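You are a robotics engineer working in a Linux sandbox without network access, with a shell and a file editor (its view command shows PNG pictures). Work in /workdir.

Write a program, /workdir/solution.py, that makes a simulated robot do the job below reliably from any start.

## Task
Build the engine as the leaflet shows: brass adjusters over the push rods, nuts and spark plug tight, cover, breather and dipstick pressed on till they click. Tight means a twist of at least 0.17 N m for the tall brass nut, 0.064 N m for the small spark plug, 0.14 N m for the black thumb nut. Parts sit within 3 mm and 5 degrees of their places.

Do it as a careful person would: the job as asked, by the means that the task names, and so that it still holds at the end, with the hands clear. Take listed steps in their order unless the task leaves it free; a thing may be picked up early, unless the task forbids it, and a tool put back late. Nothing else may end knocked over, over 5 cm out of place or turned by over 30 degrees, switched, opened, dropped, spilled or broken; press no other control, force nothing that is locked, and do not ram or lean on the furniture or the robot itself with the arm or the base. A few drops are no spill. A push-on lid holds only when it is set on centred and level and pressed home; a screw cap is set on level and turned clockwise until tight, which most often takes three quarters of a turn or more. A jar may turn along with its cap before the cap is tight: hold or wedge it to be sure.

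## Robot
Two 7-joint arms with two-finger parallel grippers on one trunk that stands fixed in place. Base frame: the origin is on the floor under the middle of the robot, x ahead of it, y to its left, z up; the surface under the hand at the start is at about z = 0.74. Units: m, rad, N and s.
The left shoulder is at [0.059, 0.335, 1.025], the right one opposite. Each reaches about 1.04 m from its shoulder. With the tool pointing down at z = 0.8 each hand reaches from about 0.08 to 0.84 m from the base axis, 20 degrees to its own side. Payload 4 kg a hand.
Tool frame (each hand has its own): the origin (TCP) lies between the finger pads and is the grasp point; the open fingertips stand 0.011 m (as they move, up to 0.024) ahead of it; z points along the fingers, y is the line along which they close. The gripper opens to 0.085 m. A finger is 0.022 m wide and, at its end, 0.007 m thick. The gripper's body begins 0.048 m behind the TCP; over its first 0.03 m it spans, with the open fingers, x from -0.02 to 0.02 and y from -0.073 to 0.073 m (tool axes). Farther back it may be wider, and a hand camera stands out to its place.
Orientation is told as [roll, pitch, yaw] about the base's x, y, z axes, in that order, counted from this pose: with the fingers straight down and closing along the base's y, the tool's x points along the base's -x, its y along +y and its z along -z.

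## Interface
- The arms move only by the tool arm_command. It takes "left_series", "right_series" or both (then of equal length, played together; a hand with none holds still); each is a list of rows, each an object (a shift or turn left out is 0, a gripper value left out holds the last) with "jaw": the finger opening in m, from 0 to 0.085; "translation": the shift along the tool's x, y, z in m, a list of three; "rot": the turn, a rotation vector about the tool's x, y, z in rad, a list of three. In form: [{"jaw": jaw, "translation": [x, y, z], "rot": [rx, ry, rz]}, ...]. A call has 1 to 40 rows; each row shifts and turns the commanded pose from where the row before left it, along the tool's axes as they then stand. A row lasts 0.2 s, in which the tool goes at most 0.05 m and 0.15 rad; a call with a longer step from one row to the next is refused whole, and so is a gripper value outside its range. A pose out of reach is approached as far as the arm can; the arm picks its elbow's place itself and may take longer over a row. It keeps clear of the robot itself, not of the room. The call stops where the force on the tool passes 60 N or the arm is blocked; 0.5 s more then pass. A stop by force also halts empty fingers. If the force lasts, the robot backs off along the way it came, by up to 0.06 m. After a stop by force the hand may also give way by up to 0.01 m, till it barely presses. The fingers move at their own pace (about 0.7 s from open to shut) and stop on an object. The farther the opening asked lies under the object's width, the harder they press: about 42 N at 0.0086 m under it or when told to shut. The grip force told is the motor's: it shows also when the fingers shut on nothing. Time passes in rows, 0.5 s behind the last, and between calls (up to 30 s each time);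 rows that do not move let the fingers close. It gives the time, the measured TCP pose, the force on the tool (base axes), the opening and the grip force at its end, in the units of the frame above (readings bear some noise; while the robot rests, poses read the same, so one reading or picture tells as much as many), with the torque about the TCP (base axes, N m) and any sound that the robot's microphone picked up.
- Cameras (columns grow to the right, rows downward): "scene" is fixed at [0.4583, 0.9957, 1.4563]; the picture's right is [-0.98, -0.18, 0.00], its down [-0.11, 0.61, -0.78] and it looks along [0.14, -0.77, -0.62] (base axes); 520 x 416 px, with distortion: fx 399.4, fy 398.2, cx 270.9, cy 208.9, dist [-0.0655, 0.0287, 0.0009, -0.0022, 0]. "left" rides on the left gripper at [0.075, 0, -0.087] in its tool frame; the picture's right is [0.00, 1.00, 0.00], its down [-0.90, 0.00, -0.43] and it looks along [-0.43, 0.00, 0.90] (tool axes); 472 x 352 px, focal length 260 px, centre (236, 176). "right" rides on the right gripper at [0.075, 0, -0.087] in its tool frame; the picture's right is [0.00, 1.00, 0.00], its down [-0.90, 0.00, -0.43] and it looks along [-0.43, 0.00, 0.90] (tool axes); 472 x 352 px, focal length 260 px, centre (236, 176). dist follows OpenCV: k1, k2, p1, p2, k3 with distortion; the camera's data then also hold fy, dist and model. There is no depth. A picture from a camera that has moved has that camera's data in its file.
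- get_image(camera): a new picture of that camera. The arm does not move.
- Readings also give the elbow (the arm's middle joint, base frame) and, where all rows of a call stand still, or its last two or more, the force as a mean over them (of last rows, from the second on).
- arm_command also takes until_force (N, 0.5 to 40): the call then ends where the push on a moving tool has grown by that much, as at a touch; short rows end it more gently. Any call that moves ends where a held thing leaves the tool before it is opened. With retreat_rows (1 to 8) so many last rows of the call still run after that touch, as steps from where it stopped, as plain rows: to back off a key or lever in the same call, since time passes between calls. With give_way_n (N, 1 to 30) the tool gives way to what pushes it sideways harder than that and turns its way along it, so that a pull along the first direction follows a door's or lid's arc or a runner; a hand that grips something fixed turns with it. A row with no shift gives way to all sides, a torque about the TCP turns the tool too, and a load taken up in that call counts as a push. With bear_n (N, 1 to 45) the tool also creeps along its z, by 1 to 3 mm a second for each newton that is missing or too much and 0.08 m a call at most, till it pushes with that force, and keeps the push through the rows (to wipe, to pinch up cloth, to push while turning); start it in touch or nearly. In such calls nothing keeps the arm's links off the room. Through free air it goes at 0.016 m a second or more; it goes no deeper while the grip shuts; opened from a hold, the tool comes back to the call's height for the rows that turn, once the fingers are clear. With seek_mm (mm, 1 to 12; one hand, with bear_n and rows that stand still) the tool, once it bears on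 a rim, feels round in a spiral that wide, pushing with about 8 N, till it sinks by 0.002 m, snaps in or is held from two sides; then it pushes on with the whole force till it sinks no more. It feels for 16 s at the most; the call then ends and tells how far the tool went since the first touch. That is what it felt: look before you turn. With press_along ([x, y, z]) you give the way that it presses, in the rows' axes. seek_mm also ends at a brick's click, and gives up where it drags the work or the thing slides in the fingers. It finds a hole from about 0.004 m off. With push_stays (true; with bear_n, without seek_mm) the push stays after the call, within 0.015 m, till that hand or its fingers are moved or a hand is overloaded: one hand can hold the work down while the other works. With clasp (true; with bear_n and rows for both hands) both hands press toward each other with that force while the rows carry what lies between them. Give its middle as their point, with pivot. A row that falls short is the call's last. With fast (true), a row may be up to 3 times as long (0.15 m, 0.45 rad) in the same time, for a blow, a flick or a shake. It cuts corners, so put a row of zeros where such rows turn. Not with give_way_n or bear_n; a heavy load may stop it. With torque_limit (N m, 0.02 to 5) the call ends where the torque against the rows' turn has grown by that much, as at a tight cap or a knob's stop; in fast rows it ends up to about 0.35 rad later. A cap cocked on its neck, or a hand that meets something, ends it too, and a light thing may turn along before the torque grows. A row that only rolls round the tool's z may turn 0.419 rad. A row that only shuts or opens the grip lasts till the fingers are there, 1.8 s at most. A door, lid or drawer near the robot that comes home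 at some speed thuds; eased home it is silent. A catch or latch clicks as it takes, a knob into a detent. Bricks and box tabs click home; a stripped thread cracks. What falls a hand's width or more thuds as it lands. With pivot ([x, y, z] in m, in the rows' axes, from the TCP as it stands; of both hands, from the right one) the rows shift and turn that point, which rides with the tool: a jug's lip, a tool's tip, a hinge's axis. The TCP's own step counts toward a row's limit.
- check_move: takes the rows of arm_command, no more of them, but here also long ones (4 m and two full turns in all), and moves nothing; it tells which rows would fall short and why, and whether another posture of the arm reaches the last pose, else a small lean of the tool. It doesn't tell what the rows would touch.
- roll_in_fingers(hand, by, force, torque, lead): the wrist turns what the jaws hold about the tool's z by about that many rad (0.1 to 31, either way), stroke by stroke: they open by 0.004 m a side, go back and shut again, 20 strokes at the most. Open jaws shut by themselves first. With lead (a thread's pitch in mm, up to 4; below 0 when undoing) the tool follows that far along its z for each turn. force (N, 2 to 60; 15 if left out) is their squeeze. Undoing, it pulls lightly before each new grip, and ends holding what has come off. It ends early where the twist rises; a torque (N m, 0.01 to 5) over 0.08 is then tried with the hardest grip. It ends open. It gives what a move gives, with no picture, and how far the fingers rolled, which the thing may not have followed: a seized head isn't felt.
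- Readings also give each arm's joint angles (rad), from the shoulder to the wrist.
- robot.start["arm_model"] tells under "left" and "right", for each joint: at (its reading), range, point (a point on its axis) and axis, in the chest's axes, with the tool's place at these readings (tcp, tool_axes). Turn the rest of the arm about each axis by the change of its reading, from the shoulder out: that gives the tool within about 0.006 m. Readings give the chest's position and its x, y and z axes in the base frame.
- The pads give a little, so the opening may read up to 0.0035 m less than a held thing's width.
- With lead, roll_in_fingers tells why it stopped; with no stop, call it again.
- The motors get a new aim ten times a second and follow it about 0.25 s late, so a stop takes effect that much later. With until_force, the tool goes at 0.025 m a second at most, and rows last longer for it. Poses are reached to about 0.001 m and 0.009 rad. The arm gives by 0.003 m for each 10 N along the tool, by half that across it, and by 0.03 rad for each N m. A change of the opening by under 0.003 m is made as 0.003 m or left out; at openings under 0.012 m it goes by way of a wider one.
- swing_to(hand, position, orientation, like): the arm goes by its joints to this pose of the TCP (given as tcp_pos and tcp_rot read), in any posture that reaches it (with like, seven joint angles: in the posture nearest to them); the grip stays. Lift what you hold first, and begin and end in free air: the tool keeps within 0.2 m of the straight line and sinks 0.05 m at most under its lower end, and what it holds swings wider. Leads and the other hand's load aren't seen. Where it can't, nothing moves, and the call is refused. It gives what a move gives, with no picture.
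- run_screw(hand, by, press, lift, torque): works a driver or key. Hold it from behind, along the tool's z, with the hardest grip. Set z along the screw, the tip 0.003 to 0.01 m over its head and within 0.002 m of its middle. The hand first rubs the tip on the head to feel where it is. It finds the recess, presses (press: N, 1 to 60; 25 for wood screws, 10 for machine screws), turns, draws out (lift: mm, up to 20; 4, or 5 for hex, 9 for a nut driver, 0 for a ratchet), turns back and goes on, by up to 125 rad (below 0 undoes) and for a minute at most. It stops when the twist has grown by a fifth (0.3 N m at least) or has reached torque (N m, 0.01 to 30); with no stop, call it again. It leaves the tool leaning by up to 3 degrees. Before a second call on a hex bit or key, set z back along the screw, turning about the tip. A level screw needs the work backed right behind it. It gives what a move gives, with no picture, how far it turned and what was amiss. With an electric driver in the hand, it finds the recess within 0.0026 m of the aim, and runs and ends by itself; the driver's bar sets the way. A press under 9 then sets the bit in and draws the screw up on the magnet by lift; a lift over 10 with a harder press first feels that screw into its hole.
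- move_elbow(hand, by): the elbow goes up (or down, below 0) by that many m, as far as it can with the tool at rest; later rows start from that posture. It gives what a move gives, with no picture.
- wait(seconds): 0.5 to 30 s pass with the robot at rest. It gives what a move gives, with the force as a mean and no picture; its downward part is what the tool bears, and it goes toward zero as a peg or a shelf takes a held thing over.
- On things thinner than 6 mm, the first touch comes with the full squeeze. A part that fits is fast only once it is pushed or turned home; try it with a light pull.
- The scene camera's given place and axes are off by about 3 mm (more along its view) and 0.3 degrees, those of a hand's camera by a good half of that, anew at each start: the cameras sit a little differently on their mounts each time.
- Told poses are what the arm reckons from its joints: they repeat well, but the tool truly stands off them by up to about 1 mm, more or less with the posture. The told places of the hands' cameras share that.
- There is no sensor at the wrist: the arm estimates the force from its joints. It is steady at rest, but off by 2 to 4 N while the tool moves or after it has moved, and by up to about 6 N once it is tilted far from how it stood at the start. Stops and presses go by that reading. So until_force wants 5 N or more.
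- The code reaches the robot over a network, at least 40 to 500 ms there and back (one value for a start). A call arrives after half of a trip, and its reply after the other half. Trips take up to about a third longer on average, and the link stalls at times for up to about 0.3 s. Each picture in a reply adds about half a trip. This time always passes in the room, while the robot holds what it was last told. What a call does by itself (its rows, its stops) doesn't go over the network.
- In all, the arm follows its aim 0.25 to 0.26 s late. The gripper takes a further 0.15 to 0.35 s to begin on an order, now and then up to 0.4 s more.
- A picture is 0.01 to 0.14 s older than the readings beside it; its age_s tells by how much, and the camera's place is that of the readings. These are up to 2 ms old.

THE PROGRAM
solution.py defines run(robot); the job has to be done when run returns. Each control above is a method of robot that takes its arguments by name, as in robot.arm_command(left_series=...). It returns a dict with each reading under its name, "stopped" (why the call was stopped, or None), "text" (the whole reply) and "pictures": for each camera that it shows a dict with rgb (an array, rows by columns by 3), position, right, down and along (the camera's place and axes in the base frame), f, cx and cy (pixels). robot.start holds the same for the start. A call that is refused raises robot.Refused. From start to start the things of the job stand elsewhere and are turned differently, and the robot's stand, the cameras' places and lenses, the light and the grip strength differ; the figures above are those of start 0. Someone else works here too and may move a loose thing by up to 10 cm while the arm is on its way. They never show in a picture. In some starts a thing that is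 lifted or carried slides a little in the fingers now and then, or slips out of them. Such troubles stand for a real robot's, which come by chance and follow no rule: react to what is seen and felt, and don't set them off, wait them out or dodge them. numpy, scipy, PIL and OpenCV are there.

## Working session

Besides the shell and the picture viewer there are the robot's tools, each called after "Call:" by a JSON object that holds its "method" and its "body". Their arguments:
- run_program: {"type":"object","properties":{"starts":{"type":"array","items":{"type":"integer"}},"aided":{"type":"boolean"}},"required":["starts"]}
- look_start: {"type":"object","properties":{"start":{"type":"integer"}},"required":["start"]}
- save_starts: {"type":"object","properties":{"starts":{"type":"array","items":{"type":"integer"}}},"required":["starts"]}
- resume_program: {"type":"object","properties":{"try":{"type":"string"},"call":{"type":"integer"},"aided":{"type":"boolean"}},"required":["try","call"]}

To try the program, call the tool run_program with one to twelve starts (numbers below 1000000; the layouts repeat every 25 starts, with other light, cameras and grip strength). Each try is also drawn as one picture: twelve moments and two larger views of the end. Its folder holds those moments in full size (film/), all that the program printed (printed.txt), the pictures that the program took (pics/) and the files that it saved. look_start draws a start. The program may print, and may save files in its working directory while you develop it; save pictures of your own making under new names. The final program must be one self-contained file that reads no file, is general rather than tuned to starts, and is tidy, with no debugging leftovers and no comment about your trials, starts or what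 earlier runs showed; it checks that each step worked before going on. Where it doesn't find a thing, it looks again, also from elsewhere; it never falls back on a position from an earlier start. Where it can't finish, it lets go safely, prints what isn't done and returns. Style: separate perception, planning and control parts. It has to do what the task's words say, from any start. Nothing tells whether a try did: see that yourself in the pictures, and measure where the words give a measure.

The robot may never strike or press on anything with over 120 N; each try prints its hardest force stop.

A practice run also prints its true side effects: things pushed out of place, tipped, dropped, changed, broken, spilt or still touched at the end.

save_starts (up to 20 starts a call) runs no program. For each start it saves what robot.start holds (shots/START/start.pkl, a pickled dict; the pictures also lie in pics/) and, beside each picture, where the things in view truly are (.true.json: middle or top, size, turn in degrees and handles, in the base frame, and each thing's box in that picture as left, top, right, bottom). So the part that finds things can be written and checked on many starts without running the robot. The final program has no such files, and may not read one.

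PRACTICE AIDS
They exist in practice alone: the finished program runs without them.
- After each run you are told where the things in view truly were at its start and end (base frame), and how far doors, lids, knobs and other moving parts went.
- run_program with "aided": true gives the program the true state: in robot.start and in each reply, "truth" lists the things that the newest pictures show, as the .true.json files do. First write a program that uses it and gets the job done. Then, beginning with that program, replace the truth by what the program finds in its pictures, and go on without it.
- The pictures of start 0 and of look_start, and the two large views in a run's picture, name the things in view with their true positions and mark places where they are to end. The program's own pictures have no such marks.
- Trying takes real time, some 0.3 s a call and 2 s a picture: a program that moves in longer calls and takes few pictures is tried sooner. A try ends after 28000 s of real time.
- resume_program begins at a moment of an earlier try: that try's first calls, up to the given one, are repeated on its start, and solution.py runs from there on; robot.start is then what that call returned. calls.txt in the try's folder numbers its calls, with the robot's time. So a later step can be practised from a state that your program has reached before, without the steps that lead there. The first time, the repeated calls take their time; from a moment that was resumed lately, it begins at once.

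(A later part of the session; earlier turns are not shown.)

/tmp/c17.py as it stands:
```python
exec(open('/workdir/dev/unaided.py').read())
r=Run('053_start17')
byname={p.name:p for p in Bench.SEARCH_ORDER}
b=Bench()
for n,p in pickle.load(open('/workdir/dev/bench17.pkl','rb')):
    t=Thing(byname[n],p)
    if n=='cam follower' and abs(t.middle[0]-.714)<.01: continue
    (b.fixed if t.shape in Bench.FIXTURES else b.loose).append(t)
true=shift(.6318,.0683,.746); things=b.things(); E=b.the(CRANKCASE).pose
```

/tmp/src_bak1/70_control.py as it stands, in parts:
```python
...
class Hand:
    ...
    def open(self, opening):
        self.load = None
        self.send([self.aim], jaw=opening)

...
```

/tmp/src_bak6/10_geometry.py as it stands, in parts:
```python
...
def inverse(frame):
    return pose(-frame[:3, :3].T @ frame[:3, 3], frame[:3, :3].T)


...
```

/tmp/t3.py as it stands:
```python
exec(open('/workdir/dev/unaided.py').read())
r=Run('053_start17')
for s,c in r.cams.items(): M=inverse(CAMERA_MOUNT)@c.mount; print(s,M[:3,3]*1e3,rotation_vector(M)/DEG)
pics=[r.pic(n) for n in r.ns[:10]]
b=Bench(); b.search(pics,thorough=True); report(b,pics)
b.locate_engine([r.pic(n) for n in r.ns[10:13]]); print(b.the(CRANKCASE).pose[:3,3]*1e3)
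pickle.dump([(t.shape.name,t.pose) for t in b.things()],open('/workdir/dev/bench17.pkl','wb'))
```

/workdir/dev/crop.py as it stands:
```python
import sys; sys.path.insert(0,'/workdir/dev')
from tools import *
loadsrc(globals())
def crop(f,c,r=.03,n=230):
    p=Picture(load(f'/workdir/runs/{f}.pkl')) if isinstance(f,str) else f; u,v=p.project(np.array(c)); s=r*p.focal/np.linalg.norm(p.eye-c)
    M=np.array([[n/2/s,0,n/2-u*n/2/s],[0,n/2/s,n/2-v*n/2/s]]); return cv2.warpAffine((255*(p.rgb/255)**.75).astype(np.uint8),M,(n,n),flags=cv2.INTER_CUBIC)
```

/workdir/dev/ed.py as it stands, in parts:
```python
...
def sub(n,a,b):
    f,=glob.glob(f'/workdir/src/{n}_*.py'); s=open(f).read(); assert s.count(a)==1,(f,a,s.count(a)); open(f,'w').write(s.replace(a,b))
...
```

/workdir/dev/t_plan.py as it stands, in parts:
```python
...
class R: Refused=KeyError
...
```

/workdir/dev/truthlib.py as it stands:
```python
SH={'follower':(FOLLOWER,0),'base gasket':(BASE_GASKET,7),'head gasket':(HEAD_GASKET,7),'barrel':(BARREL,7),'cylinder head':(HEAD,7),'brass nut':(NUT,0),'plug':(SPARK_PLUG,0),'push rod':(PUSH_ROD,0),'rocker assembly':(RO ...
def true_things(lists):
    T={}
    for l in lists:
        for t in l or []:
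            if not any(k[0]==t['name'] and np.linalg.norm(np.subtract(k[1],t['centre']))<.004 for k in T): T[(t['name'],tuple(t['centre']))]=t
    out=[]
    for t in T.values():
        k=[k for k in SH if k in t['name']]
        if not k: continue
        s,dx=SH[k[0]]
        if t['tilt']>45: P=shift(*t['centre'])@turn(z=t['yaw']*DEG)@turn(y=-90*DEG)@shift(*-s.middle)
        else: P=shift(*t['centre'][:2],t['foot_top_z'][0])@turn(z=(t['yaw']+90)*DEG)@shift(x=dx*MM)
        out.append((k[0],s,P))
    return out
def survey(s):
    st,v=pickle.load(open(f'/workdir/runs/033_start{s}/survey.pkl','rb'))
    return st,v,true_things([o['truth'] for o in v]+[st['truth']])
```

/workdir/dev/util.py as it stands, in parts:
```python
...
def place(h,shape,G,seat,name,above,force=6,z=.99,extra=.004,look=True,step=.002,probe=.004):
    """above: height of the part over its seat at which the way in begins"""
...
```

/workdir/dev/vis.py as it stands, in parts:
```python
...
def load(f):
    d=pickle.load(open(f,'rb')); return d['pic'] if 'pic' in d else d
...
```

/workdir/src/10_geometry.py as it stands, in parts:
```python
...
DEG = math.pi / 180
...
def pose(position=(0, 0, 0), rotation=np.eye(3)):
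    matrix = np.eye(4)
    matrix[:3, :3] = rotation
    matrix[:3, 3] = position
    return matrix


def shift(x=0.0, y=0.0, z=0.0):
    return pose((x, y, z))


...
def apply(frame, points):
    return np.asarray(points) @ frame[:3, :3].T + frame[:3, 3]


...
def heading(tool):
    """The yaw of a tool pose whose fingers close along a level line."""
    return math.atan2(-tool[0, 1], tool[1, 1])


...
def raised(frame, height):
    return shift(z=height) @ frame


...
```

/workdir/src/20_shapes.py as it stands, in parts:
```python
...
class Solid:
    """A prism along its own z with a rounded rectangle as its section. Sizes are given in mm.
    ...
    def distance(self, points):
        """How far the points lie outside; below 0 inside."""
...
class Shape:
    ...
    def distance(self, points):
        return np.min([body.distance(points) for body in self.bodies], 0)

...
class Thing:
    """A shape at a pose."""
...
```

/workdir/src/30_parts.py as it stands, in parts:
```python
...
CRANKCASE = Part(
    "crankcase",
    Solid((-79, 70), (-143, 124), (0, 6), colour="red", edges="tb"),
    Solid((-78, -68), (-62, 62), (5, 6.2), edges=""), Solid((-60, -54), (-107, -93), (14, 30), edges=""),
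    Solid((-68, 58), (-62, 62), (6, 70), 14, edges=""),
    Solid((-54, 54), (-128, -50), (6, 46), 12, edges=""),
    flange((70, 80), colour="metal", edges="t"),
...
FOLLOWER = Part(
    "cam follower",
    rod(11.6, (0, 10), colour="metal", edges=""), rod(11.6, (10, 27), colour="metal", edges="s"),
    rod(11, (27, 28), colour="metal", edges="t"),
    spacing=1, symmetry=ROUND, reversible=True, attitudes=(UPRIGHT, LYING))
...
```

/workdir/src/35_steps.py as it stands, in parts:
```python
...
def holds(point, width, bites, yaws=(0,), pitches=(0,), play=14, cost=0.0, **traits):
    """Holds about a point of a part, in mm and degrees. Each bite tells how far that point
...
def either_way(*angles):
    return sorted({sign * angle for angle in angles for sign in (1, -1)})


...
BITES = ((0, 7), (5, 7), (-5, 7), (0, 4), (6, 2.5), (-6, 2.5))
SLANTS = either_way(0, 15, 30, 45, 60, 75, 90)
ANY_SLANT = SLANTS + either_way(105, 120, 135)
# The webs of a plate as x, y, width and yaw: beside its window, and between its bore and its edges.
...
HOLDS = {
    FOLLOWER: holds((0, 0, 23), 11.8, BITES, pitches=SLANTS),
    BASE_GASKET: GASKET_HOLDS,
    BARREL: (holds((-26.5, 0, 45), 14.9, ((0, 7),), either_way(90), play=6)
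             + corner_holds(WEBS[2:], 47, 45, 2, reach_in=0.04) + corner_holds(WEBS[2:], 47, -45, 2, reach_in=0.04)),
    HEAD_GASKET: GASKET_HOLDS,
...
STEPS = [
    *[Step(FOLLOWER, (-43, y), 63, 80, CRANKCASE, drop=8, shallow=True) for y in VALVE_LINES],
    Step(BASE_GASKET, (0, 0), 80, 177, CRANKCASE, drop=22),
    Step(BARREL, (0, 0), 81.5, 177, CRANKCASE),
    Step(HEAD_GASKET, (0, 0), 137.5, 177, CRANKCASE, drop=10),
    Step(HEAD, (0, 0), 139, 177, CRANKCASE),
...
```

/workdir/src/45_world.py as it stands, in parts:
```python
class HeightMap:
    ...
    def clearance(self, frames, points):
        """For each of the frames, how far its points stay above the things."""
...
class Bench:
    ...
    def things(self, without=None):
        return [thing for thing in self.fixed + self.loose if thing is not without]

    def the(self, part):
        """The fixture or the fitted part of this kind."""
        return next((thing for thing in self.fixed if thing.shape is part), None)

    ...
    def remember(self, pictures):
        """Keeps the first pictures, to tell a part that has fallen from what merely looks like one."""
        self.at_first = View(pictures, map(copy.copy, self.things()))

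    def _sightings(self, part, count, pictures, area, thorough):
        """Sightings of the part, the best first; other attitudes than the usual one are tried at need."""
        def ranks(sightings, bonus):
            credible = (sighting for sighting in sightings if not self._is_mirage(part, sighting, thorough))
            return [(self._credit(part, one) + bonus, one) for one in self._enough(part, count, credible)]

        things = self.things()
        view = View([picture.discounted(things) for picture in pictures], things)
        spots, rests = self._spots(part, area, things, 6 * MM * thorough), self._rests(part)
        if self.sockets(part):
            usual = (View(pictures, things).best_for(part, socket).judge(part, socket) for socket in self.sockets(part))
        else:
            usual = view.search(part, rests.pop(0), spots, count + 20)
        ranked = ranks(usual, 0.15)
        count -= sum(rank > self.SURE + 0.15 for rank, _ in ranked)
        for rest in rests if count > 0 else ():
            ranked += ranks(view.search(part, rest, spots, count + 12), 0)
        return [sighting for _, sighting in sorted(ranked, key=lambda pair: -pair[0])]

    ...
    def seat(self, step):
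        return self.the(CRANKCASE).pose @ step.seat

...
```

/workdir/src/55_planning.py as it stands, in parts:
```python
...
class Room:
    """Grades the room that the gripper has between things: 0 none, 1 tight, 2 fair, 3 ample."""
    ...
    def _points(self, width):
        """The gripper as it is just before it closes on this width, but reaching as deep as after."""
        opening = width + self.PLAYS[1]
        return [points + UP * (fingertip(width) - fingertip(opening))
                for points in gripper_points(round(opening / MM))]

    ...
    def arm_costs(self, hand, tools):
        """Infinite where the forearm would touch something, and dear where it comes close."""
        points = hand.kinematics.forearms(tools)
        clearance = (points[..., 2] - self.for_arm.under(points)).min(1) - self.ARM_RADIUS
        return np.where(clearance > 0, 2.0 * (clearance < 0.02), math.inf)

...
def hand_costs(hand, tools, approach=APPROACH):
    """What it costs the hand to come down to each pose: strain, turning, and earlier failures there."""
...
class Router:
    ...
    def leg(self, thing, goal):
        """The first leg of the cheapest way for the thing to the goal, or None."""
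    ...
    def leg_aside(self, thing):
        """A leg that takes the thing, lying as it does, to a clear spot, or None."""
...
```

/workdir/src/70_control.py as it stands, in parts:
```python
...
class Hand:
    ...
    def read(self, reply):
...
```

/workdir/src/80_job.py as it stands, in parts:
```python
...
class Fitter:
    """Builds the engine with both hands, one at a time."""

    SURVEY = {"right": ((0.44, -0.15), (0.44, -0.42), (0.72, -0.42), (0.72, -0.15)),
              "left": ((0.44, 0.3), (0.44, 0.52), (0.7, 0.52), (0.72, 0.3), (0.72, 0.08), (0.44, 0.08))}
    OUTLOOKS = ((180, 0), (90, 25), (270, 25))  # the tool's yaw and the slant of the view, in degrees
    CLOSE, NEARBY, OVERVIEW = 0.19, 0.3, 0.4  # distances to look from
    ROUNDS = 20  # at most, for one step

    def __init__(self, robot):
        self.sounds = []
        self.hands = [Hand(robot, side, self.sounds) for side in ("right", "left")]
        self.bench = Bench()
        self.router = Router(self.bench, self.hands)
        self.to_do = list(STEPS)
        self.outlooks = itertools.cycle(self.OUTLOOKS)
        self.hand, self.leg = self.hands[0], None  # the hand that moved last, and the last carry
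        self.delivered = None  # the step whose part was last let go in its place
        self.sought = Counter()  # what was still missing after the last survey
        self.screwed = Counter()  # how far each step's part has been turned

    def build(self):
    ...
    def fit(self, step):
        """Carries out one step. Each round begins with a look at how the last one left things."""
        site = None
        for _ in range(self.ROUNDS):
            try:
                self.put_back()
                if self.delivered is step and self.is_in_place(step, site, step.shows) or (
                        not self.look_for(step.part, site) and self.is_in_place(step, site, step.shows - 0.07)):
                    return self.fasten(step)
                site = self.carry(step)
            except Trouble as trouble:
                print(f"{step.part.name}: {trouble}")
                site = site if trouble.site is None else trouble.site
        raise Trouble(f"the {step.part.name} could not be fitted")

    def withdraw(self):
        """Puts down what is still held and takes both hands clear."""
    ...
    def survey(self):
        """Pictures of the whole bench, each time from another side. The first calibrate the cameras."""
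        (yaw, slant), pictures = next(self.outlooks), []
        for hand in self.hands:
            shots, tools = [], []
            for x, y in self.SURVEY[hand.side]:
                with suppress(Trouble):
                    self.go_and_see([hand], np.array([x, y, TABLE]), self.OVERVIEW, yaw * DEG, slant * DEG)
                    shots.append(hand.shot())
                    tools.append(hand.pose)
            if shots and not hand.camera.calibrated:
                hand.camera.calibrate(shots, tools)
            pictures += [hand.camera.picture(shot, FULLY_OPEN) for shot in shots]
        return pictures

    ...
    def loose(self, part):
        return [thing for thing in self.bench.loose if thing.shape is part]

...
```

```bash
cd /workdir; export OMP_NUM_THREADS=1; cat dev/ed.py | head -30; python3 - <<'EOF'
exec(open('/workdir/dev/ed.py').read())
sub(30,'''    Solid((-68, 58), (-62, 62), (6, 70), 14, edges=""),
''','''    Solid((-68, 54.5), (-62, 62), (6, 70), 12, edges=""),
    *[Solid((54, 56.3), (y - 1.5, y + 1.5), (6, 53), edges="") for y in (-45, -15, 15, 45)],
''')
EOF
sed -n 1,25p dev/t_plan.py
cat > /tmp/t6.py <<'EOF'
exec(open('/workdir/dev/t_plan.py').read().split("if __name__")[0])
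exec(open('/tmp/c17.py').read().split('\n',2)[2])
def desc(T): return '%d/%d'%(heading(T)/DEG,np.degrees(np.arctan2(-T[2,0],-T[2,2]))*-1)
r=R(); r.start=pickle.load(open('/workdir/shots/17/start.pkl','rb')); f=Fitter(r); B=f.bench; B.fixed,B.loose=b.fixed,b.loose; B.remember([])
for extra in (0,1):
  if extra: HOLDS[FOLLOWER]+=holds((0,0,23),11.8,((8,4),(-8,4)),pitches=either_way(15,30),cost=2,rough=True)
  for x in (.630,.631,.6318,.6325,.6335):
    t=Thing(FOLLOWER,shift(x,.0683,.746)); B.loose.append(t)
    step=STEPS[0]; leg=f.router.leg(t,raised(B.seat(step),step.drop)); B.loose.remove(t)
    if leg:
        T=leg.take.place@leg.hold.tool
        print(extra,x,leg.hand.side,desc(T),T[:3,2].round(2),leg.final,round(leg.cost,1),leg.take.opening,(apply(inverse(leg.hold.tool),leg.hold.point)*1e3).round(1))
    else: print(extra,x,None,f.router.leg_aside(t) is not None)
EOF
python3 /tmp/t6.py
```

```text
import glob
def sub(n,a,b):
    f,=glob.glob(f'/workdir/src/{n}_*.py'); s=open(f).read(); assert s.count(a)==1,(f,a,s.count(a)); open(f,'w').write(s.replace(a,b))
def between(n,a,b,new):
    """replaces from the start of a up to (not including) b"""
    f,=glob.glob(f'/workdir/src/{n}_*.py'); s=open(f).read(); assert s.count(a)==1,(f,a,s.count(a)); i=s.index(a); j=s.index(b,i+len(a)) if b else len(s); open(f,'w').write(s[:i]+new+s[j:])
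exec(open('/workdir/dev/crop.py').read()); exec(open('/workdir/dev/truthlib.py').read())
import time
np.set_printoptions(suppress=True,linewidth=200,precision=2)
class R: Refused=KeyError
def seen(s):
    st,v,truth=survey(s); r=R(); r.start=st; f=Fitter(r); pics=[]
    for h in f.hands:
        vs=[o for o in v if o['side']==h.side]; h.camera.calibrate([o['pic'] for o in vs],[o['T'] for o in vs]); pics+=[h.camera.picture(o['pic'],.085) for o in vs]
    return f,pics,truth
def err(part,P,truth):
    tr=[Q for _,sh,Q in truth if sh is part]
    return min([(np.linalg.norm(apply(Q,part.middle)-apply(P,part.middle))*1e3,np.degrees(np.arccos(np.clip(Q[:3,2]@P[:3,2],-1,1)) if part.symmetry==ROUND else abs(wrap(yaw_of(Q)-yaw_of(P),2*np.pi/part.symmetry)))) for Q in tr]) if tr else None
if __name__=='__main__':
  for s in map(int,sys.argv[1:]):
    f,pics,truth=seen(s); t0=time.time(); f.bench.search(pics); out=[]
    for t in f.bench.things():
        e=err(t.shape,t.pose,truth); sc=View(pics,f.bench.things(t)).best_for(t.shape,t.pose).judge(t.shape,t.pose)
        if sc.score<.58 or e and (e[0]>3 or e[1]>8): out.append('%s %.2f/%.2f %s'%(t.shape.name,sc.edges,sc.colours,'%.0fmm %.0fdeg'%e if e else ''))
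    print(s,'%.0fs'%(time.time()-t0),'missing',[p.name for p in f.bench.missing()],'|','; '.join(out),flush=True)
    pickle.dump([(t.shape.name,t.pose) for t in f.bench.things()],open(f'/tmp/bench{s}.pkl','wb'))
0 0.63 None False
0 0.631 None False
0 0.6318 None False
0 0.6325 None False
0 0.6335 left 180/-14 [-0.26  0.   -0.97] True 9.6 0.016800000000000002 [-6.   0.  21.5]
1 0.63 None False
1 0.631 None False
1 0.6318 None False
1 0.6325 left 180/-14 [-0.26  0.   -0.97] False 12.5 0.016800000000000002 [-8.  0. 20.]
1 0.6335 left 180/-14 [-0.26  0.   -0.97] True 9.6 0.016800000000000002 [-6.   0.  21.5]
```

```bash
cd /workdir; export OMP_NUM_THREADS=1; cat > /tmp/t7.py <<'EOF'
exec(open('/tmp/t6.py').read().split("for extra")[0])
room=Room(B.things()); E=B.the(CRANKCASE); print(E.pose[:3,3]*1e3)
P=shift(.6313,.0683,.746)
for aside,depth in ((6,2.5),(8,4),(8,1),(9,1),(10,3)):
  for pitch in (0,15,30,45):
    for sg in (1,-1):
      h,=holds((0,0,23),11.8,((sg*aside,depth),),(0 if sg<0 else 180,),(-sg*pitch,))
      T=P@h.tool; pads,rest=room._points(h.width)
      print(aside,depth,pitch,sg,T[:3,2].round(2),'x %.0f'%(T[0,3]*1e3),'pad %.1f rest %.1f'%(E.distance(apply(T,pads)).min()*1e3,E.distance(apply(T,rest)).min()*1e3),'map %.1f %.1f'%(room.tight.clearance(T,pads)[0]*1e3,room.fair.clearance(T,rest)[0]*1e3),[ '%.1f/%.1f'%(hand_costs(hd,T[None])[0],room.arm_costs(hd,T[None])[0]) for hd in f.hands])
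EOF
python3 /tmp/t7.py; cat src/70_control.py
```

```text
[569.74 100.11 740.  ]
6 2.5 0 1 [ 0.  0. -1.] x 637 pad 0.2 rest -4.8 map -26.5 -39.6 ['1.5/0.0', '0.3/0.0']
6 2.5 0 -1 [ 0.  0. -1.] x 637 pad 0.2 rest -4.8 map -26.5 -40.6 ['1.2/0.0', '0.5/0.0']
6 2.5 15 1 [-0.26  0.   -0.97] x 643 pad -0.2 rest 2.9 map -42.1 -2.4 ['inf/0.0', '2.2/0.0']
6 2.5 15 -1 [-0.26  0.   -0.97] x 643 pad -0.2 rest -1.8 map -42.1 -28.4 ['inf/0.0', '1.9/0.0']
6 2.5 30 1 [-0.5   0.   -0.87] x 647 pad -0.3 rest 13.0 map -40.7 47.3 ['inf/0.0', 'inf/0.0']
6 2.5 30 -1 [-0.5   0.   -0.87] x 647 pad -0.3 rest 2.0 map -40.7 -8.5 ['inf/0.0', 'inf/0.0']
6 2.5 45 1 [-0.71  0.   -0.71] x 651 pad -0.1 rest 22.7 map -24.2 30.7 ['inf/0.0', 'inf/0.0']
6 2.5 45 -1 [-0.71  0.   -0.71] x 651 pad -0.1 rest 22.7 map -24.2 36.2 ['inf/0.0', 'inf/0.0']
8 4 0 1 [ 0.  0. -1.] x 639 pad 2.2 rest -5.0 map 19.0 -41.1 ['1.6/0.0', '0.3/0.0']
8 4 0 -1 [ 0.  0. -1.] x 639 pad 2.2 rest -5.0 map 19.0 -42.1 ['1.3/0.0', '0.5/0.0']
8 4 15 1 [-0.26  0.   -0.97] x 644 pad 1.3 rest 4.4 map -27.1 -4.4 ['inf/0.0', '2.3/0.0']
8 4 15 -1 [-0.26  0.   -0.97] x 644 pad 1.3 rest -0.6 map -27.1 -30.4 ['inf/0.0', '2.0/0.0']
8 4 30 1 [-0.5   0.   -0.87] x 648 pad 0.7 rest 14.0 map -26.0 45.0 ['inf/0.0', 'inf/0.0']
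8 4 30 -1 [-0.5   0.   -0.87] x 648 pad 0.7 rest 3.0 map -26.0 -10.8 ['inf/0.0', 'inf/0.0']
8 4 45 1 [-0.71  0.   -0.71] x 651 pad 0.3 rest 23.1 map -26.2 28.2 ['inf/0.0', 'inf/0.0']
8 4 45 -1 [-0.71  0.   -0.71] x 651 pad 0.3 rest 23.1 map -26.2 33.7 ['inf/0.0', 'inf/0.0']
8 1 0 1 [ 0.  0. -1.] x 639 pad 2.2 rest -3.3 map 22.0 -38.1 ['1.6/0.0', '0.3/0.0']
8 1 0 -1 [ 0.  0. -1.] x 639 pad 2.2 rest -3.3 map 22.0 -39.1 ['1.3/0.0', '0.5/0.0']
8 1 15 1 [-0.26  0.   -0.97] x 645 pad 2.1 rest 5.2 map 19.5 15.5 ['inf/0.0', '2.4/0.0']
8 1 15 -1 [-0.26  0.   -0.97] x 645 pad 2.1 rest 0.1 map 19.5 -27.5 ['inf/0.0', '2.1/0.0']
8 1 30 1 [-0.5   0.   -0.87] x 650 pad 2.2 rest 15.5 map 16.5 47.6 ['inf/0.0', 'inf/0.0']
8 1 30 -1 [-0.5   0.   -0.87] x 650 pad 2.2 rest 4.5 map 16.5 -8.2 ['inf/0.0', 'inf/0.0']
8 1 45 1 [-0.71  0.   -0.71] x 653 pad 2.4 rest 25.2 map 12.1 30.4 ['inf/0.0', 'inf/0.0']
8 1 45 -1 [-0.71  0.   -0.71] x 653 pad 2.4 rest 25.2 map 12.1 35.8 ['inf/0.0', 'inf/0.0']
9 1 0 1 [ 0.  0. -1.] x 640 pad 3.2 rest -3.3 map 22.0 -38.1 ['1.7/0.0', '0.3/0.0']
9 1 0 -1 [ 0.  0. -1.] x 640 pad 3.2 rest -3.3 map 22.0 -39.1 ['1.4/0.0', '0.5/0.0']
9 1 15 1 [-0.26  0.   -0.97] x 646 pad 3.1 rest 6.2 map 19.4 57.2 ['inf/0.0', '2.5/0.0']
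9 1 15 -1 [-0.26  0.   -0.97] x 646 pad 3.1 rest 1.1 map 19.4 -27.8 ['inf/0.0', '2.2/0.0']
9 1 30 1 [-0.5   0.   -0.87] x 651 pad 3.0 rest 16.4 map 16.3 47.1 ['inf/0.0', 'inf/0.0']
9 1 30 -1 [-0.5   0.   -0.87] x 651 pad 3.0 rest 5.4 map 16.3 47.1 ['inf/0.0', 'inf/0.0']
9 1 45 1 [-0.71  0.   -0.71] x 654 pad 3.1 rest 25.9 map 12.0 29.7 ['inf/0.0', 'inf/0.0']
9 1 45 -1 [-0.71  0.   -0.71] x 654 pad 3.1 rest 25.9 map 12.0 35.1 ['inf/0.0', 'inf/0.0']
10 3 0 1 [ 0.  0. -1.] x 641 pad 4.2 rest -3.0 map 20.0 -40.1 ['1.7/0.0', '0.3/0.0']
10 3 0 -1 [ 0.  0. -1.] x 641 pad 4.2 rest -3.0 map 20.0 -41.1 ['1.4/0.0', '0.5/0.0']
10 3 15 1 [-0.26  0.   -0.97] x 646 pad 3.5 rest 6.6 map 17.4 55.0 ['inf/0.0', '2.5/0.0']
10 3 15 -1 [-0.26  0.   -0.97] x 646 pad 3.5 rest 1.5 map 17.4 -30.0 ['inf/0.0', '2.2/0.0']
10 3 30 1 [-0.5   0.   -0.87] x 650 pad 2.9 rest 16.2 map 14.0 44.9 ['inf/0.0', 'inf/0.0']
10 3 30 -1 [-0.5   0.   -0.87] x 650 pad 2.9 rest 5.2 map 14.0 44.9 ['inf/0.0', 'inf/0.0']
10 3 45 1 [-0.71  0.   -0.71] x 653 pad 2.4 rest 24.9 map 9.3 27.5 ['inf/0.0', 'inf/0.0']
10 3 45 -1 [-0.71  0.   -0.71] x 653 pad 2.4 rest 24.9 map 9.3 33.0 ['inf/0.0', 'inf/0.0']


# =============================================================================
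# Control: one arm with its gripper and camera.
# =============================================================================

def rows_through(poses):
    """The rows that take the tool from the first of the poses through the others."""
    steps = [inverse(before) @ after for before, after in zip(poses, poses[1:])]
    return [{"translation": step[:3, 3].tolist(), "rot": rotation_vector(step).tolist()} for step in steps]


class Hand:
    """Moves one tool through poses of the base frame and keeps its latest readings."""

    ROWS_PER_CALL = 40
    SQUEEZE = 10 * MM
    TOUCH = 5  # N

    def __init__(self, robot, side, sounds):
        self.robot, self.side, self.sounds = robot, side, sounds
        self.kinematics, self.camera = Kinematics(robot.start, side), Camera()
        self.load, self.jaw = None, FULLY_OPEN
        self.failures = []  # poses at which this hand did not succeed
        self.read(robot.start)

    def call(self, control, **arguments):
        try:
            reply = getattr(self.robot, control)(**arguments)
        except self.robot.Refused as refusal:
            raise Trouble(f"{control} was refused: {refusal}") from refusal
        self.sounds.append(str(reply.get("heard", "")))
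        return reply

    def read(self, reply):
        def reading(name):
            return np.array(reply[f"{self.side}_{name}"], float)
        facing = Rotation.from_euler("xyz", reading("tcp_rot")).as_matrix()
        self.pose = self.aim = pose(reading("tcp_pos"), facing) @ FINGERS_DOWN
        self.opening = float(reading("grip_width"))
        self.joints = reading("joint angles")
        self.stopped = reply.get("stopped") or ""
        if self.load and ("left the tool" in self.stopped or self.opening < self.jaw + MM):
            load, self.load = self.load, None
            raise Trouble(f"the {load.shape.name} slipped out", apply(self.pose, load.middle))

    @property
    def height(self):
        return self.pose[2, 3]

    def shot(self):
        return self.call("get_image", camera=self.side)["pictures"][self.side]

    def picture(self):
        return self.camera.picture(self.shot(), self.opening)

    # --- Moves ---

    def send(self, poses, jaw=None, **options):
        """One call through these poses. True if it ran to its end and the tool followed."""
        rows = rows_through([self.aim, *poses])
        if jaw is not None:
            rows[0]["jaw"] = self.jaw = float(np.clip(jaw, 0, FULLY_OPEN))
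        self.read(self.call("arm_command", **{f"{self.side}_series": rows}, **options))
        distance, angle = gap(poses[-1], self.pose)
        followed = not self.stopped and distance < 3.5 * MM and angle < 0.05
        if followed:  # the arm lands with some scatter, so its readings count only in part
            self.aim = glide(poses[-1], self.pose, distance / 1.5 + 1e-9, math.inf)[0]
        return followed

    def can_follow(self, poses):
        chosen = np.linspace(len(poses) - 1, 0, min(len(poses), self.ROWS_PER_CALL)).round().astype(int)[::-1]
        rows = rows_through([self.aim, *(poses[k] for k in chosen)])
        return "fall short" not in self.call("check_move", **{f"{self.side}_series": rows})["text"]

    def follow(self, poses, jaw=None):
        """Goes through free air along these poses and comes to rest at the last."""
        poses = np.array([*poses, poses[-1]])
        for batch in np.array_split(poses, math.ceil(len(poses) / self.ROWS_PER_CALL)):
            if not self.send(batch, jaw):
                distance, angle = gap(batch[-1], self.pose)
                if self.stopped or distance > 15 * MM or angle > 0.1:
                    self.failures.append(poses[-1])
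                    raise Trouble(f"the {self.side} arm fell short: {self.stopped or 'out of reach'}")
                self.send(glide(self.aim, batch[-1]) + [batch[-1]])
            jaw = None

    def move(self, target):
        self.follow(glide(self.aim, target, 0.015))

    def rise(self, height=APPROACH):
        """Goes straight up, as far as the arm can."""
        top = raised(self.aim, height)
        self.send(glide(self.aim, top, 0.012) + [top])

    def lower(self, target, step=1.25 * MM, force=TOUCH):
        """Goes down to the target, or until it touches something. True if it got there."""
        for _ in range(12):
            poses, before = glide(self.aim, target, step), self.height
            if self.send(poses[:self.ROWS_PER_CALL], until_force=force):
                if len(poses) <= self.ROWS_PER_CALL:
                    return True
            elif self.height > before - MM:  # a stop that a second push gets past was no touch
                break
        return False

    def lift_elbow(self):
        sag = self.kinematics.elbow_sag(self.pose, self.joints)
        if sag > 0.035:
            self.read(self.call("move_elbow", hand=self.side, by=min(sag - 0.005, 0.3)))

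    def swing_home(self):
        """Goes, high over the things, to its parking place and into its usual posture."""
        home = raised(self.kinematics.parking, 0.03)
        if self.height < home[2, 3]:
            self.rise(home[2, 3] - self.height)
        if self.height < home[2, 3] - 0.02:
            self.send(glide(self.aim, straightened(at_height(self.aim, home[2, 3]))))
        if self.height < home[2, 3] - 0.02:
            raise Trouble(f"the {self.side} arm cannot get clear")
        facing = Rotation.from_matrix((home @ FINGERS_DOWN)[:3, :3]).as_euler("xyz")
        self.read(self.call("swing_to", hand=self.side, position=home[:3, 3].tolist(), orientation=facing.tolist(),
                            like=self.kinematics.solve(home)[0][0].tolist()))

    # --- Gripping ---

    def grasp(self, part, hold, tool):
        """Comes down on the part, for which the tool should stand at this pose, grips it and lifts it."""
        self.lower(raised(hold.entry(tool), 8 * MM), step=4 * MM, force=8)
        self.lower(raised(tool, -2.5 * MM * hold.grazing), step=MM if hold.grazing else 2 * MM)
        if self.height > tool[2, 3] + 2.5 * MM:
            raise Trouble(f"the fingers met something at the {part.name}", tool[:3, 3])
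        self.send([raised(self.aim, -0.8 * MM * hold.grazing)], jaw=0 if hold.rough else hold.width - self.SQUEEZE)
        if self.opening < 3 * MM or not hold.rough and abs(self.opening - hold.width) > 2 * MM:
            raise Trouble(f"the fingers did not close on the {part.name} as they should", tool[:3, 3])
        error = inverse(self.pose) @ tool
        slack = shift(error[0, 3], 0, error[2, 3]) @ turn(y=rotation_vector(error)[1])
        held = slack @ inverse(hold.tool)
        self.load = Load(part, held, apply(held, hold.point), -self.pose[2, :3])
        self.rise()
        if self.stopped:
            raise Trouble(f"the {part.name} does not come up", tool[:3, 3])

    def release(self, hold, opening):
        """Opens the fingers and takes them out and straight up."""
        self.load = None
        self.send([self.aim], jaw=opening)
        if hold.reach_in:
            self.lower(hold.entry(self.aim), step=4 * MM)
        self.rise()

    # --- Fitting by feel ---

    def gauge(self, mouth):
        """Sets the load on the rim beside its hole, and gives the mouth's pose at the height felt there."""
        beside = pose([*HoleHunt(mouth).beside, mouth[2, 3]], mouth[:3, :3])
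        self.move(at_height(beside, self.aim[2, 3]))
        self.lower(raised(beside, 5 * MM), step=2.5 * MM)
        touched, rim = not self.lower(raised(beside, -10 * MM)), self.height
        self.move(raised(self.aim, 3 * MM))
        return at_height(mouth, rim) if touched else mouth

    def ease_in(self, mouth, depth, push):
        """Takes the load down by depth from the pose where its way in begins, and by up to push
        beyond. Where it comes down on a rim, it feels for the hole. True if it went in."""
        self.move(at_height(mouth, self.aim[2, 3]))
        self.lower(raised(mouth, 2 * MM), step=2.5 * MM)
        for _ in range(3):
            self.lower(raised(mouth, -depth - push))
            if mouth[2, 3] - self.height > min(depth - 2.5 * MM, max(8 * MM, depth - 10 * MM)):
                return True
            if not self._feel_for_hole(mouth):
                break
            mouth = pose([*self.pose[:2, 3], mouth[2, 3]], mouth[:3, :3])
        return False

    def _feel_for_hole(self, centre, taps=30):
        """Taps round the centre until the load sinks. True if it does."""
        hunt, first = HoleHunt(centre), self.pose[:3, 3]
        self._tap(centre, hunt.beside, first[2])
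        rim = max(self.height, first[2])
        hunt.miss(first[:2], rim - first[2])
        for _ in range(taps):
            self._tap(centre, hunt.next_try(), rim)
            if self.height < rim - 3 * MM:
                return True
            hunt.miss(self.pose[:2, 3], rim - self.height)
        return False

    def _tap(self, facing, spot, rim):
        above = pose([*spot, rim + 2.5 * MM], facing[:3, :3])
        lifted_off = at_height(self.aim, above[2, 3])
        self.send(glide(self.aim, lifted_off) + glide(lifted_off, above) + [above])
        self.send(glide(self.aim, at_height(above, rim - 4.5 * MM), MM), until_force=self.TOUCH)

    # --- Fastening ---

    def screw(self, torque):
        """Turns what is between the fingers clockwise until the twist has risen to the torque
        twice running. Gives how far it turned, and whether it did rise so."""
        turned, stalls = 0.0, 0
        for _ in range(6):
            reply = self.call("roll_in_fingers", hand=self.side, by=2 if stalls else 15,
                              lead=THREAD_PITCH / MM, torque=torque)
            self.read(reply)
            turned += float(reply.get("fingers rolled", 0))
            stalls = stalls + 1 if "rose to the torque" in reply["text"] else 0
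            if stalls == 2 or "hold nothing" in reply["text"]:
                break
        return turned, stalls == 2

    def heard_click(self):
        return any(word in sound for sound in self.sounds for word in ("snap", "click"))

    def press(self):
        """Presses ever harder on what is under the fingertips until it clicks, and backs off."""
        for force in (15, 25, 35, 45):
            if not self.heard_click():
                self.send([self.aim] * 5, bear_n=force)
        self.rise(0.08)
```

```bash
cd /workdir; export OMP_NUM_THREADS=1; python3 - <<'EOF'
exec(open('/workdir/dev/ed.py').read())
sub(35,'''    FOLLOWER: holds((0, 0, 23), 11.8, BITES, pitches=SLANTS),
''','''    FOLLOWER: (holds((0, 0, 23), 11.8, BITES, pitches=SLANTS)
               + holds((0, 0, 23), 11.8, EDGE_BITES, pitches=either_way(0, 15, 30), cost=3, rough=True)),
''')
sub(35,'''SLANTS = either_way(0, 15, 30, 45, 60, 75, 90)
''','''EDGE_BITES = [(aside, 1) for aside in either_way(8, 9, 10)]  # for what stands close to a wall
SLANTS = either_way(0, 15, 30, 45, 60, 75, 90)
''')
sub(45,'spots, count + 20)','spots, count + (50 if thorough else 20))')
sub(80,'''    ROUNDS = 20  # at most, for one step
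''','''    ROUNDS, SURVEYS = 20, 6  # at most, for one step
''')
sub(80,'''        self.sought = Counter()  # what was still missing after the last survey
''','''        self.sought = Counter()  # what was still missing after the last survey
        self.surveys = 0  # how many the present step has taken
''')
sub(80,'''        site = None
        for _ in range(self.ROUNDS):
''','''        site, self.surveys = None, 0
        for _ in range(self.ROUNDS):
''')
sub(80,'''                site = site if trouble.site is None else trouble.site
''','''                site = site if trouble.site is None else trouble.site
                if self.surveys >= self.SURVEYS and not self.loose(step.part):
                    break
''')
sub(80,'''        (yaw, slant), pictures = next(self.outlooks), []
''','''        (yaw, slant), pictures = next(self.outlooks), []
        self.surveys += 1
''')
EOF
sed -i 's/for extra in (0,1)/for extra in (0,)/' /tmp/t6.py; sed -i 's/(.630,.631,/(.629,.630,.6305,.631,/' /tmp/t6.py; python3 /tmp/t6.py; cp dev/bench17.pkl /tmp/bench17_old.pkl; sed -i '$d' /tmp/t3.py; time python3 /tmp/t3.py | tail -8; cat dev/build.sh; cat dev/t_first.py
```

```text
0 0.629 None False
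0 0.63 left 180/-14 [-0.26  0.   -0.97] False 13.6 0.016800000000000002 [-10.   0.  23.]
0 0.6305 left 180/-14 [-0.26  0.   -0.97] False 13.5 0.016800000000000002 [-9.  0. 23.]
0 0.631 left 180/-14 [-0.26  0.   -0.97] False 13.6 0.016800000000000002 [-9.  0. 23.]
0 0.6318 left 180/-14 [-0.26  0.   -0.97] False 13.5 0.016800000000000002 [-8.  0. 23.]
0 0.6325 left 180/-14 [-0.26  0.   -0.97] False 13.6 0.016800000000000002 [-8.  0. 23.]
0 0.6335 left 180/-14 [-0.26  0.   -0.97] True 9.6 0.016800000000000002 [-6.   0.  21.5]
  brass nut      [ 765.8 -260.8  750.9] up 0.00 yaw 154 0.55 (0.32/0.93)
  brass nut      [ 420.6 -114.3  750.9] up 0.00 yaw 13 0.52 (0.29/0.93)
  rocker         [ 582.6 -210.4  756.2] up 1.00 yaw -142 0.55 (0.41/0.72)
  thumb nut      [679.2 -44.6 747. ] up 1.00 yaw 0 0.78 (0.69/0.88)
  cam follower   [425.8 112.6 754. ] up 1.00 yaw 0 0.77 (0.59/1.00)
  cam follower   [631.3  68.4 760. ] up 1.00 yaw 0 0.78 (0.61/1.00)
  missing []
[569.7 100.1 740. ]
#!/bin/bash
# build.sh final | build.sh "FAST=1;LIMIT=1800;RESUME='...'"
cd /workdir; cat src/*.py > solution.py
if [ "$1" != final ]; then echo "$1" >> solution.py; cat dev/trace.py >> solution.py; fi
python3 -c "import ast;ast.parse(open('solution.py').read())"
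python3 -m pyflakes solution.py 2>/dev/null | head
true
"""first-survey benchmark: t_first.py seed runs..."""
import os
exec(open('/workdir/dev/show.py').read())
import time
ALL='046_start0 046_start126 046_start202 046_start204 034_start25 035_start0 035_start102 035_start104 037_start106 037_start107 037_start111 038_start101 039_start103 039_start105 039_start108 039_start110 040_start109 043_start134 044_start152 044_start154 044_start157 044_start160'.split()
def tilt(P): return math.degrees(math.acos(np.clip(P[2,2],-1,1)))
def engine_truth(tt):
    plug=[P for k,s,P in tt if k=='plug'][0]; return np.round((plug[:2,3]-[.130,-.299])/.01)*.01
def report(b,tt):
    out=[]; e=b.the(CRANKCASE)
    if not e or np.linalg.norm(e.pose[:2,3]-engine_truth(tt))>.0025 or abs(yaw_of(e.pose))>.01: out.append('ENGINE %s %.1f'%((e.pose[:2,3]-engine_truth(tt))*1e3,yaw_of(e.pose)/DEG))
    r=b.the(RACK)
    if not r or np.linalg.norm(r.pose[:2,3]-engine_truth(tt)-[.13,-.32])>.003 or abs(yaw_of(r.pose))>.02: out.append('RACK %s'%(r and (r.pose[:2,3]*1e3,yaw_of(r.pose)/DEG),))
    r=b.the(GASKET_REST)
    if not r or np.linalg.norm(r.pose[:2,3]-engine_truth(tt)-[.13,.3])>.012: out.append('REST %s'%(r and ((r.pose[:2,3]-engine_truth(tt)-[.13,.3])*1e3,round(yaw_of(r.pose)/DEG)),))
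    for t in b.loose:
        c=[Thing(s,P) for k,s,P in tt if s is t.shape]
        if not c: out.append('?%s'%t.shape.name); continue
        o=min(c,key=lambda o:np.linalg.norm(o.middle-t.middle)); d=t.middle-o.middle
        turned=t.shape in (*GASKETS,BARREL,HEAD,ROCKER) and abs(wrap(yaw_of(t.pose)-yaw_of(o.pose)))>.2
        if np.linalg.norm(d)>.005 or abs(tilt(t.pose)-tilt(o.pose))>20 or turned: out.append('%s at %s off %s tilt %.0f%s'%(t.shape.name,t.middle*1e3,d*1e3,tilt(t.pose),' turned'*turned))
    return out+['MISSING '+p.name for p in b.missing()]
if 'LIB' not in globals():
  if 'EDIT' in os.environ: exec(os.environ['EDIT'])
  seed=int(sys.argv[1]); rng=np.random.default_rng(seed); M=Bench.MAT.middle.copy()
  runs=sys.argv[2:]; runs=ALL[0::2] if runs==['a'] else ALL[1::2] if runs==['b'] else runs
  for d in runs:
    f,pics,tt=first_survey(d); b=f.bench; t0=time.time()
    if seed: Bench.MAT.middle[:]=M+rng.uniform(-.006,.006,2)
    b.search(pics,thorough=True)
    l=b.the(LEAFLET)
    print(d,'%.0fs'%(time.time()-t0),'leaf',l and (l.pose[:2,3]*1e3).round(),l and round(yaw_of(l.pose)/DEG),report(b,tt),flush=True)
real	2m23.448s
user	2m22.569s
sys	0m0.503s
```

```bash
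cd /workdir; export OMP_NUM_THREADS=1; (python3 dev/t_first.py 0 a > /tmp/first_a.txt 2>&1; python3 dev/t_route.py 100 101 102 103 104 105 106 107 108 109 110 111 > /tmp/route_v3.txt 2>&1) & (python3 dev/t_first.py 0 b > /tmp/first_b.txt 2>&1) & 
sleep 5; cat dev/trace.py | head -70; dev/build.sh "FAST=1;STOP=2;LIMIT=1200"
```

```text
# ---------------- development trace (not part of the final program) ----------------
import pickle as _pk, time as _tm, functools as _ft, traceback as _tb, os as _os
np.set_printoptions(suppress=True, linewidth=220, precision=1)
_LOG = open(globals().get('LOGFILE', 'log.txt'), 'w'); _S = {'n': 0, 't': 0, 'truth': [], 'depth': 0, 'f': None, 't0': _tm.time()}
exec(open('/workdir/dev/truthlib.py').read())
def _log(*a): print('%4d %5.0f %s' % (_S['n'], _S['t'], ' ' * _S['depth']) + ' '.join(map(str, a)), file=_LOG, flush=True)
def _p(T): return '[%.1f %.1f %.1f]' % tuple(T[:3, 3] * 1e3)
def _d(T): return _p(T) + '(%.1f %.1f %.1f)' % tuple(rotation_vector(T) / DEG)
def _tool(T): return _p(T) + '%d/%d' % (round(heading(T) / DEG), round(-math.degrees(math.atan2(-T[2, 0], -T[2, 2]))))
def _terr(part, P):
    tr = [t for t in _S['truth'] or [] if any(k in t['name'] and v[0] is part for k, v in SH.items())]
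    if not tr: return ''
    m = apply(P, part.middle); t = min(tr, key=lambda t: np.linalg.norm(m - t['centre']))
    return 'T%s tilt %.0f/%.0f' % ((m - t['centre']) * 1e3, t['tilt'], math.degrees(math.acos(np.clip(P[2, 2], -1, 1))))
class _Rec:
    def __init__(s, r):
        s.r, s.start, s.Refused = r, r.start, getattr(r, 'Refused', Exception)
        s.f = open('calls.pkl', 'wb') if not globals().get('REPLAY') else None
        if s.f: _pk.dump(r.start, s.f)
    def __getattr__(s, name):
        def call(**k):
            _S['n'] += 1
            if not globals().get('REPLAY') and (_S['n'] > globals().get('CALLS', 2500) or _tm.time() - _S['t0'] > globals().get('LIMIT', 3300)): raise RuntimeError('dev cap reached')
            try: o = getattr(s.r, name)(**k)
            except s.Refused as e:
                _log('REFUSED', name, e)
                if s.f: _pk.dump((name, k, {'refused': str(e)}), s.f)
                raise
            _S['t'] = o.get('t', _S['t']); _S['truth'] = o.get('truth', [])
            if s.f:
                oo = {**o, 'pictures': {c: {**p, 'rgb': cv2.imencode('.png', np.asarray(p['rgb']))[1]} for c, p in o.get('pictures', {}).items()}}
                _pk.dump((name, k, oo), s.f); s.f.flush()
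            extra = [l[:200] for l in o['text'].split('\n') if not l.startswith(('left_', 'right_', 'chest', 't:')) and l.strip() and 'changed by as much' not in l and 'joints allow' not in l]
            for side in ('left', 'right'):
                if o.get(side + '_joint angles', [0, 1])[1] < .08 and side + '_series' in k: extra.append('%s q2 %.2f' % (side, o[side + '_joint angles'][1]))
            if name == 'move_elbow': extra.append('by %.2f' % k['by'])
            if name != 'get_image' and extra and extra != ['every row is in reach']: _log('  !', name, extra)
            return o
        return call
def _wrap(cls, name, pre=None, post=None, deep=True):
    f = getattr(cls, name) if isinstance(cls, type) else cls[name]
    @_ft.wraps(f)
    def g(*a, **k):
        before = pre(*a, **k) if pre else None
        if isinstance(before, str): _log(name, before)
        _S['depth'] += deep
        try: r = f(*a, **k)
        except Trouble as e:
            if not getattr(e, 'logged', 0): _log('TROUBLE in', name, type(e).__name__, e); e.logged = 1
            raise
        finally: _S['depth'] -= deep
        txt = post(r, before, *a, **k) if post else None
        if txt: _log(name, '->', txt)
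        return r
    setattr(cls, name, g) if isinstance(cls, type) else cls.__setitem__(name, g)
_PARTS = {p.name: p for p in Bench.SEARCH_ORDER}
def _save(f):
    if globals().get('REPLAY'): return
    ser = lambda ts: [(t.shape.name, t.pose) for t in ts]
    _pk.dump(dict(n=_S['n'], fixed=ser(f.bench.fixed), loose=ser(f.bench.loose), left=len(f.to_do), start=_S['start'],
                  cams=[h.camera.__dict__ for h in f.hands]), open('state%d.pkl' % (len(STEPS) - len(f.to_do)), 'wb'))
def _leg(l): return l and '%s %s %s > %s %s c%.1f w%.0f p%.0f,%.0f' % (l.thing.shape.name, l.hand.side, _tool(l.take.place @ l.hold.tool), _tool(l.leave.place @ l.hold.tool), 'final' if l.final else 'aside', l.cost, l.hold.width * 1e3, (l.take.opening - l.hold.width) * 1e3, (l.leave.opening - l.hold.width) * 1e3)
exec(open('/workdir/dev/hooks.py').read())
_run = run
def run(robot):
    t0, c0 = _tm.time(), _tm.process_time()
    if globals().get('RESUME'):
        st = _pk.load(open(RESUME, 'rb')); o = robot.wait(seconds=.5); robot.start = {**st['start'], **o, 'arm_model': st['start']['arm_model']}; _S['n'] = st['n'] + 1
```

Call:
{"method": "run_program", "body": {"starts": [17,42], "aided": true}}

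```text
start 17: the program ran to its end; ended at 264 s after 124 calls; force stops 0; side effects: none; picture: runs/056_start17/film.png
truly, at the start (base frame, m): cam follower middle [0.426, 0.112, 0.754], turned 158.0 degrees; push rod middle [0.7, -0.241, 0.791], turned -90.0 degrees; push rod middle [0.7, -0.283, 0.791], turned -90.0 degrees; yellow base gasket middle [0.7, 0.332, 0.753], turned -88.0 degrees; cylinder barrel middle [0.403, 0.309, 0.768], turned -153.0 degrees; copper head gasket middle [0.7, 0.468, 0.753], turned -93.0 degrees; finned cylinder head middle [0.459, 0.488, 0.774], turned 0.0 degrees; rocker assembly middle [0.582, -0.211, 0.756], turned 128.0 degrees; tall brass nut middle [0.765, -0.262, 0.751], turned 154.0 degrees; tall brass nut middle [0.421, -0.114, 0.751], turned 11.0 degrees; tall brass nut middle [0.72, 0.071, 0.751], turned 66.0 degrees; tall brass nut middle [0.795, -0.043, 0.751], turned -169.0 degrees; small spark plug middle [0.7, -0.199, 0.78], turned -90.0 degrees; black thumb nut middle [0.679, -0.045, 0.747], turned -140.0 degrees; red rocker cover middle [0.61, -0.355, 0.762], turned 87.0 degrees; blue breather middle [0.844, -0.06, 0.754], turned 173.0 degrees
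truly, at the end (base frame, m): cam follower middle [0.527, 0.11, 0.817], turned -157.0 degrees; push rod middle [0.7, -0.241, 0.791], turned -90.0 degrees; cam follower middle [0.527, 0.089, 0.817], turned 115.0 degrees; push rod middle [0.7, -0.283, 0.791], turned -90.0 degrees; yellow base gasket middle [0.7, 0.332, 0.753], turned -88.0 degrees; cylinder barrel middle [0.403, 0.309, 0.768], turned -153.0 degrees; copper head gasket middle [0.7, 0.468, 0.753], turned -93.0 degrees; finned cylinder head middle [0.459, 0.488, 0.774], turned 0.0 degrees; rocker assembly middle [0.582, -0.211, 0.756], turned 128.0 degrees; tall brass nut middle [0.765, -0.262, 0.751], turned 154.0 degrees; tall brass nut middle [0.421, -0.114, 0.751], turned 11.0 degrees; tall brass nut middle [0.72, 0.071, 0.751], turned 66.0 degrees; tall brass nut middle [0.795, -0.043, 0.751], turned -169.0 degrees; small spark plug middle [0.7, -0.199, 0.78], turned -90.0 degrees; black thumb nut middle [0.679, -0.045, 0.747], turned -140.0 degrees; red rocker cover middle [0.61, -0.355, 0.762], turned 87.0 degrees
Stopped: practice stop. Not done: base gasket.

start 42: the program ran to its end; ended at 291 s after 135 calls; force stops 0; side effects: none; picture: runs/056_start42/film.png
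truly, at the start (base frame, m): cam follower middle [0.426, 0.112, 0.754], turned 158.0 degrees; push rod middle [0.7, -0.241, 0.791], turned -90.0 degrees; push rod middle [0.7, -0.283, 0.791], turned -90.0 degrees; yellow base gasket middle [0.7, 0.332, 0.753], turned -88.0 degrees; cylinder barrel middle [0.403, 0.309, 0.768], turned -153.0 degrees; copper head gasket middle [0.7, 0.468, 0.753], turned -93.0 degrees; finned cylinder head middle [0.459, 0.488, 0.774], turned 0.0 degrees; rocker assembly middle [0.582, -0.211, 0.756], turned 128.0 degrees; tall brass nut middle [0.765, -0.262, 0.751], turned 154.0 degrees; tall brass nut middle [0.421, -0.114, 0.751], turned 11.0 degrees; tall brass nut middle [0.72, 0.071, 0.751], turned 66.0 degrees; tall brass nut middle [0.795, -0.043, 0.751], turned -169.0 degrees; small spark plug middle [0.7, -0.199, 0.78], turned -90.0 degrees; black thumb nut middle [0.679, -0.045, 0.747], turned -140.0 degrees; red rocker cover middle [0.61, -0.355, 0.762], turned 87.0 degrees; blue breather middle [0.844, -0.06, 0.754], turned 173.0 degrees
truly, at the end (base frame, m): cam follower middle [0.527, 0.111, 0.817], turned -146.0 degrees; cam follower middle [0.527, 0.09, 0.817], turned 163.0 degrees; yellow base gasket middle [0.7, 0.332, 0.753], turned -88.0 degrees; cylinder barrel middle [0.403, 0.309, 0.768], turned -153.0 degrees; copper head gasket middle [0.7, 0.468, 0.753], turned -93.0 degrees; finned cylinder head middle [0.459, 0.488, 0.774], turned 0.0 degrees; tall brass nut middle [0.421, -0.114, 0.751], turned 11.0 degrees; tall brass nut middle [0.72, 0.071, 0.751], turned 66.0 degrees; blue breather middle [0.844, -0.06, 0.754], turned 173.0 degrees
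Stopped: practice stop. Not done: base gasket.
```

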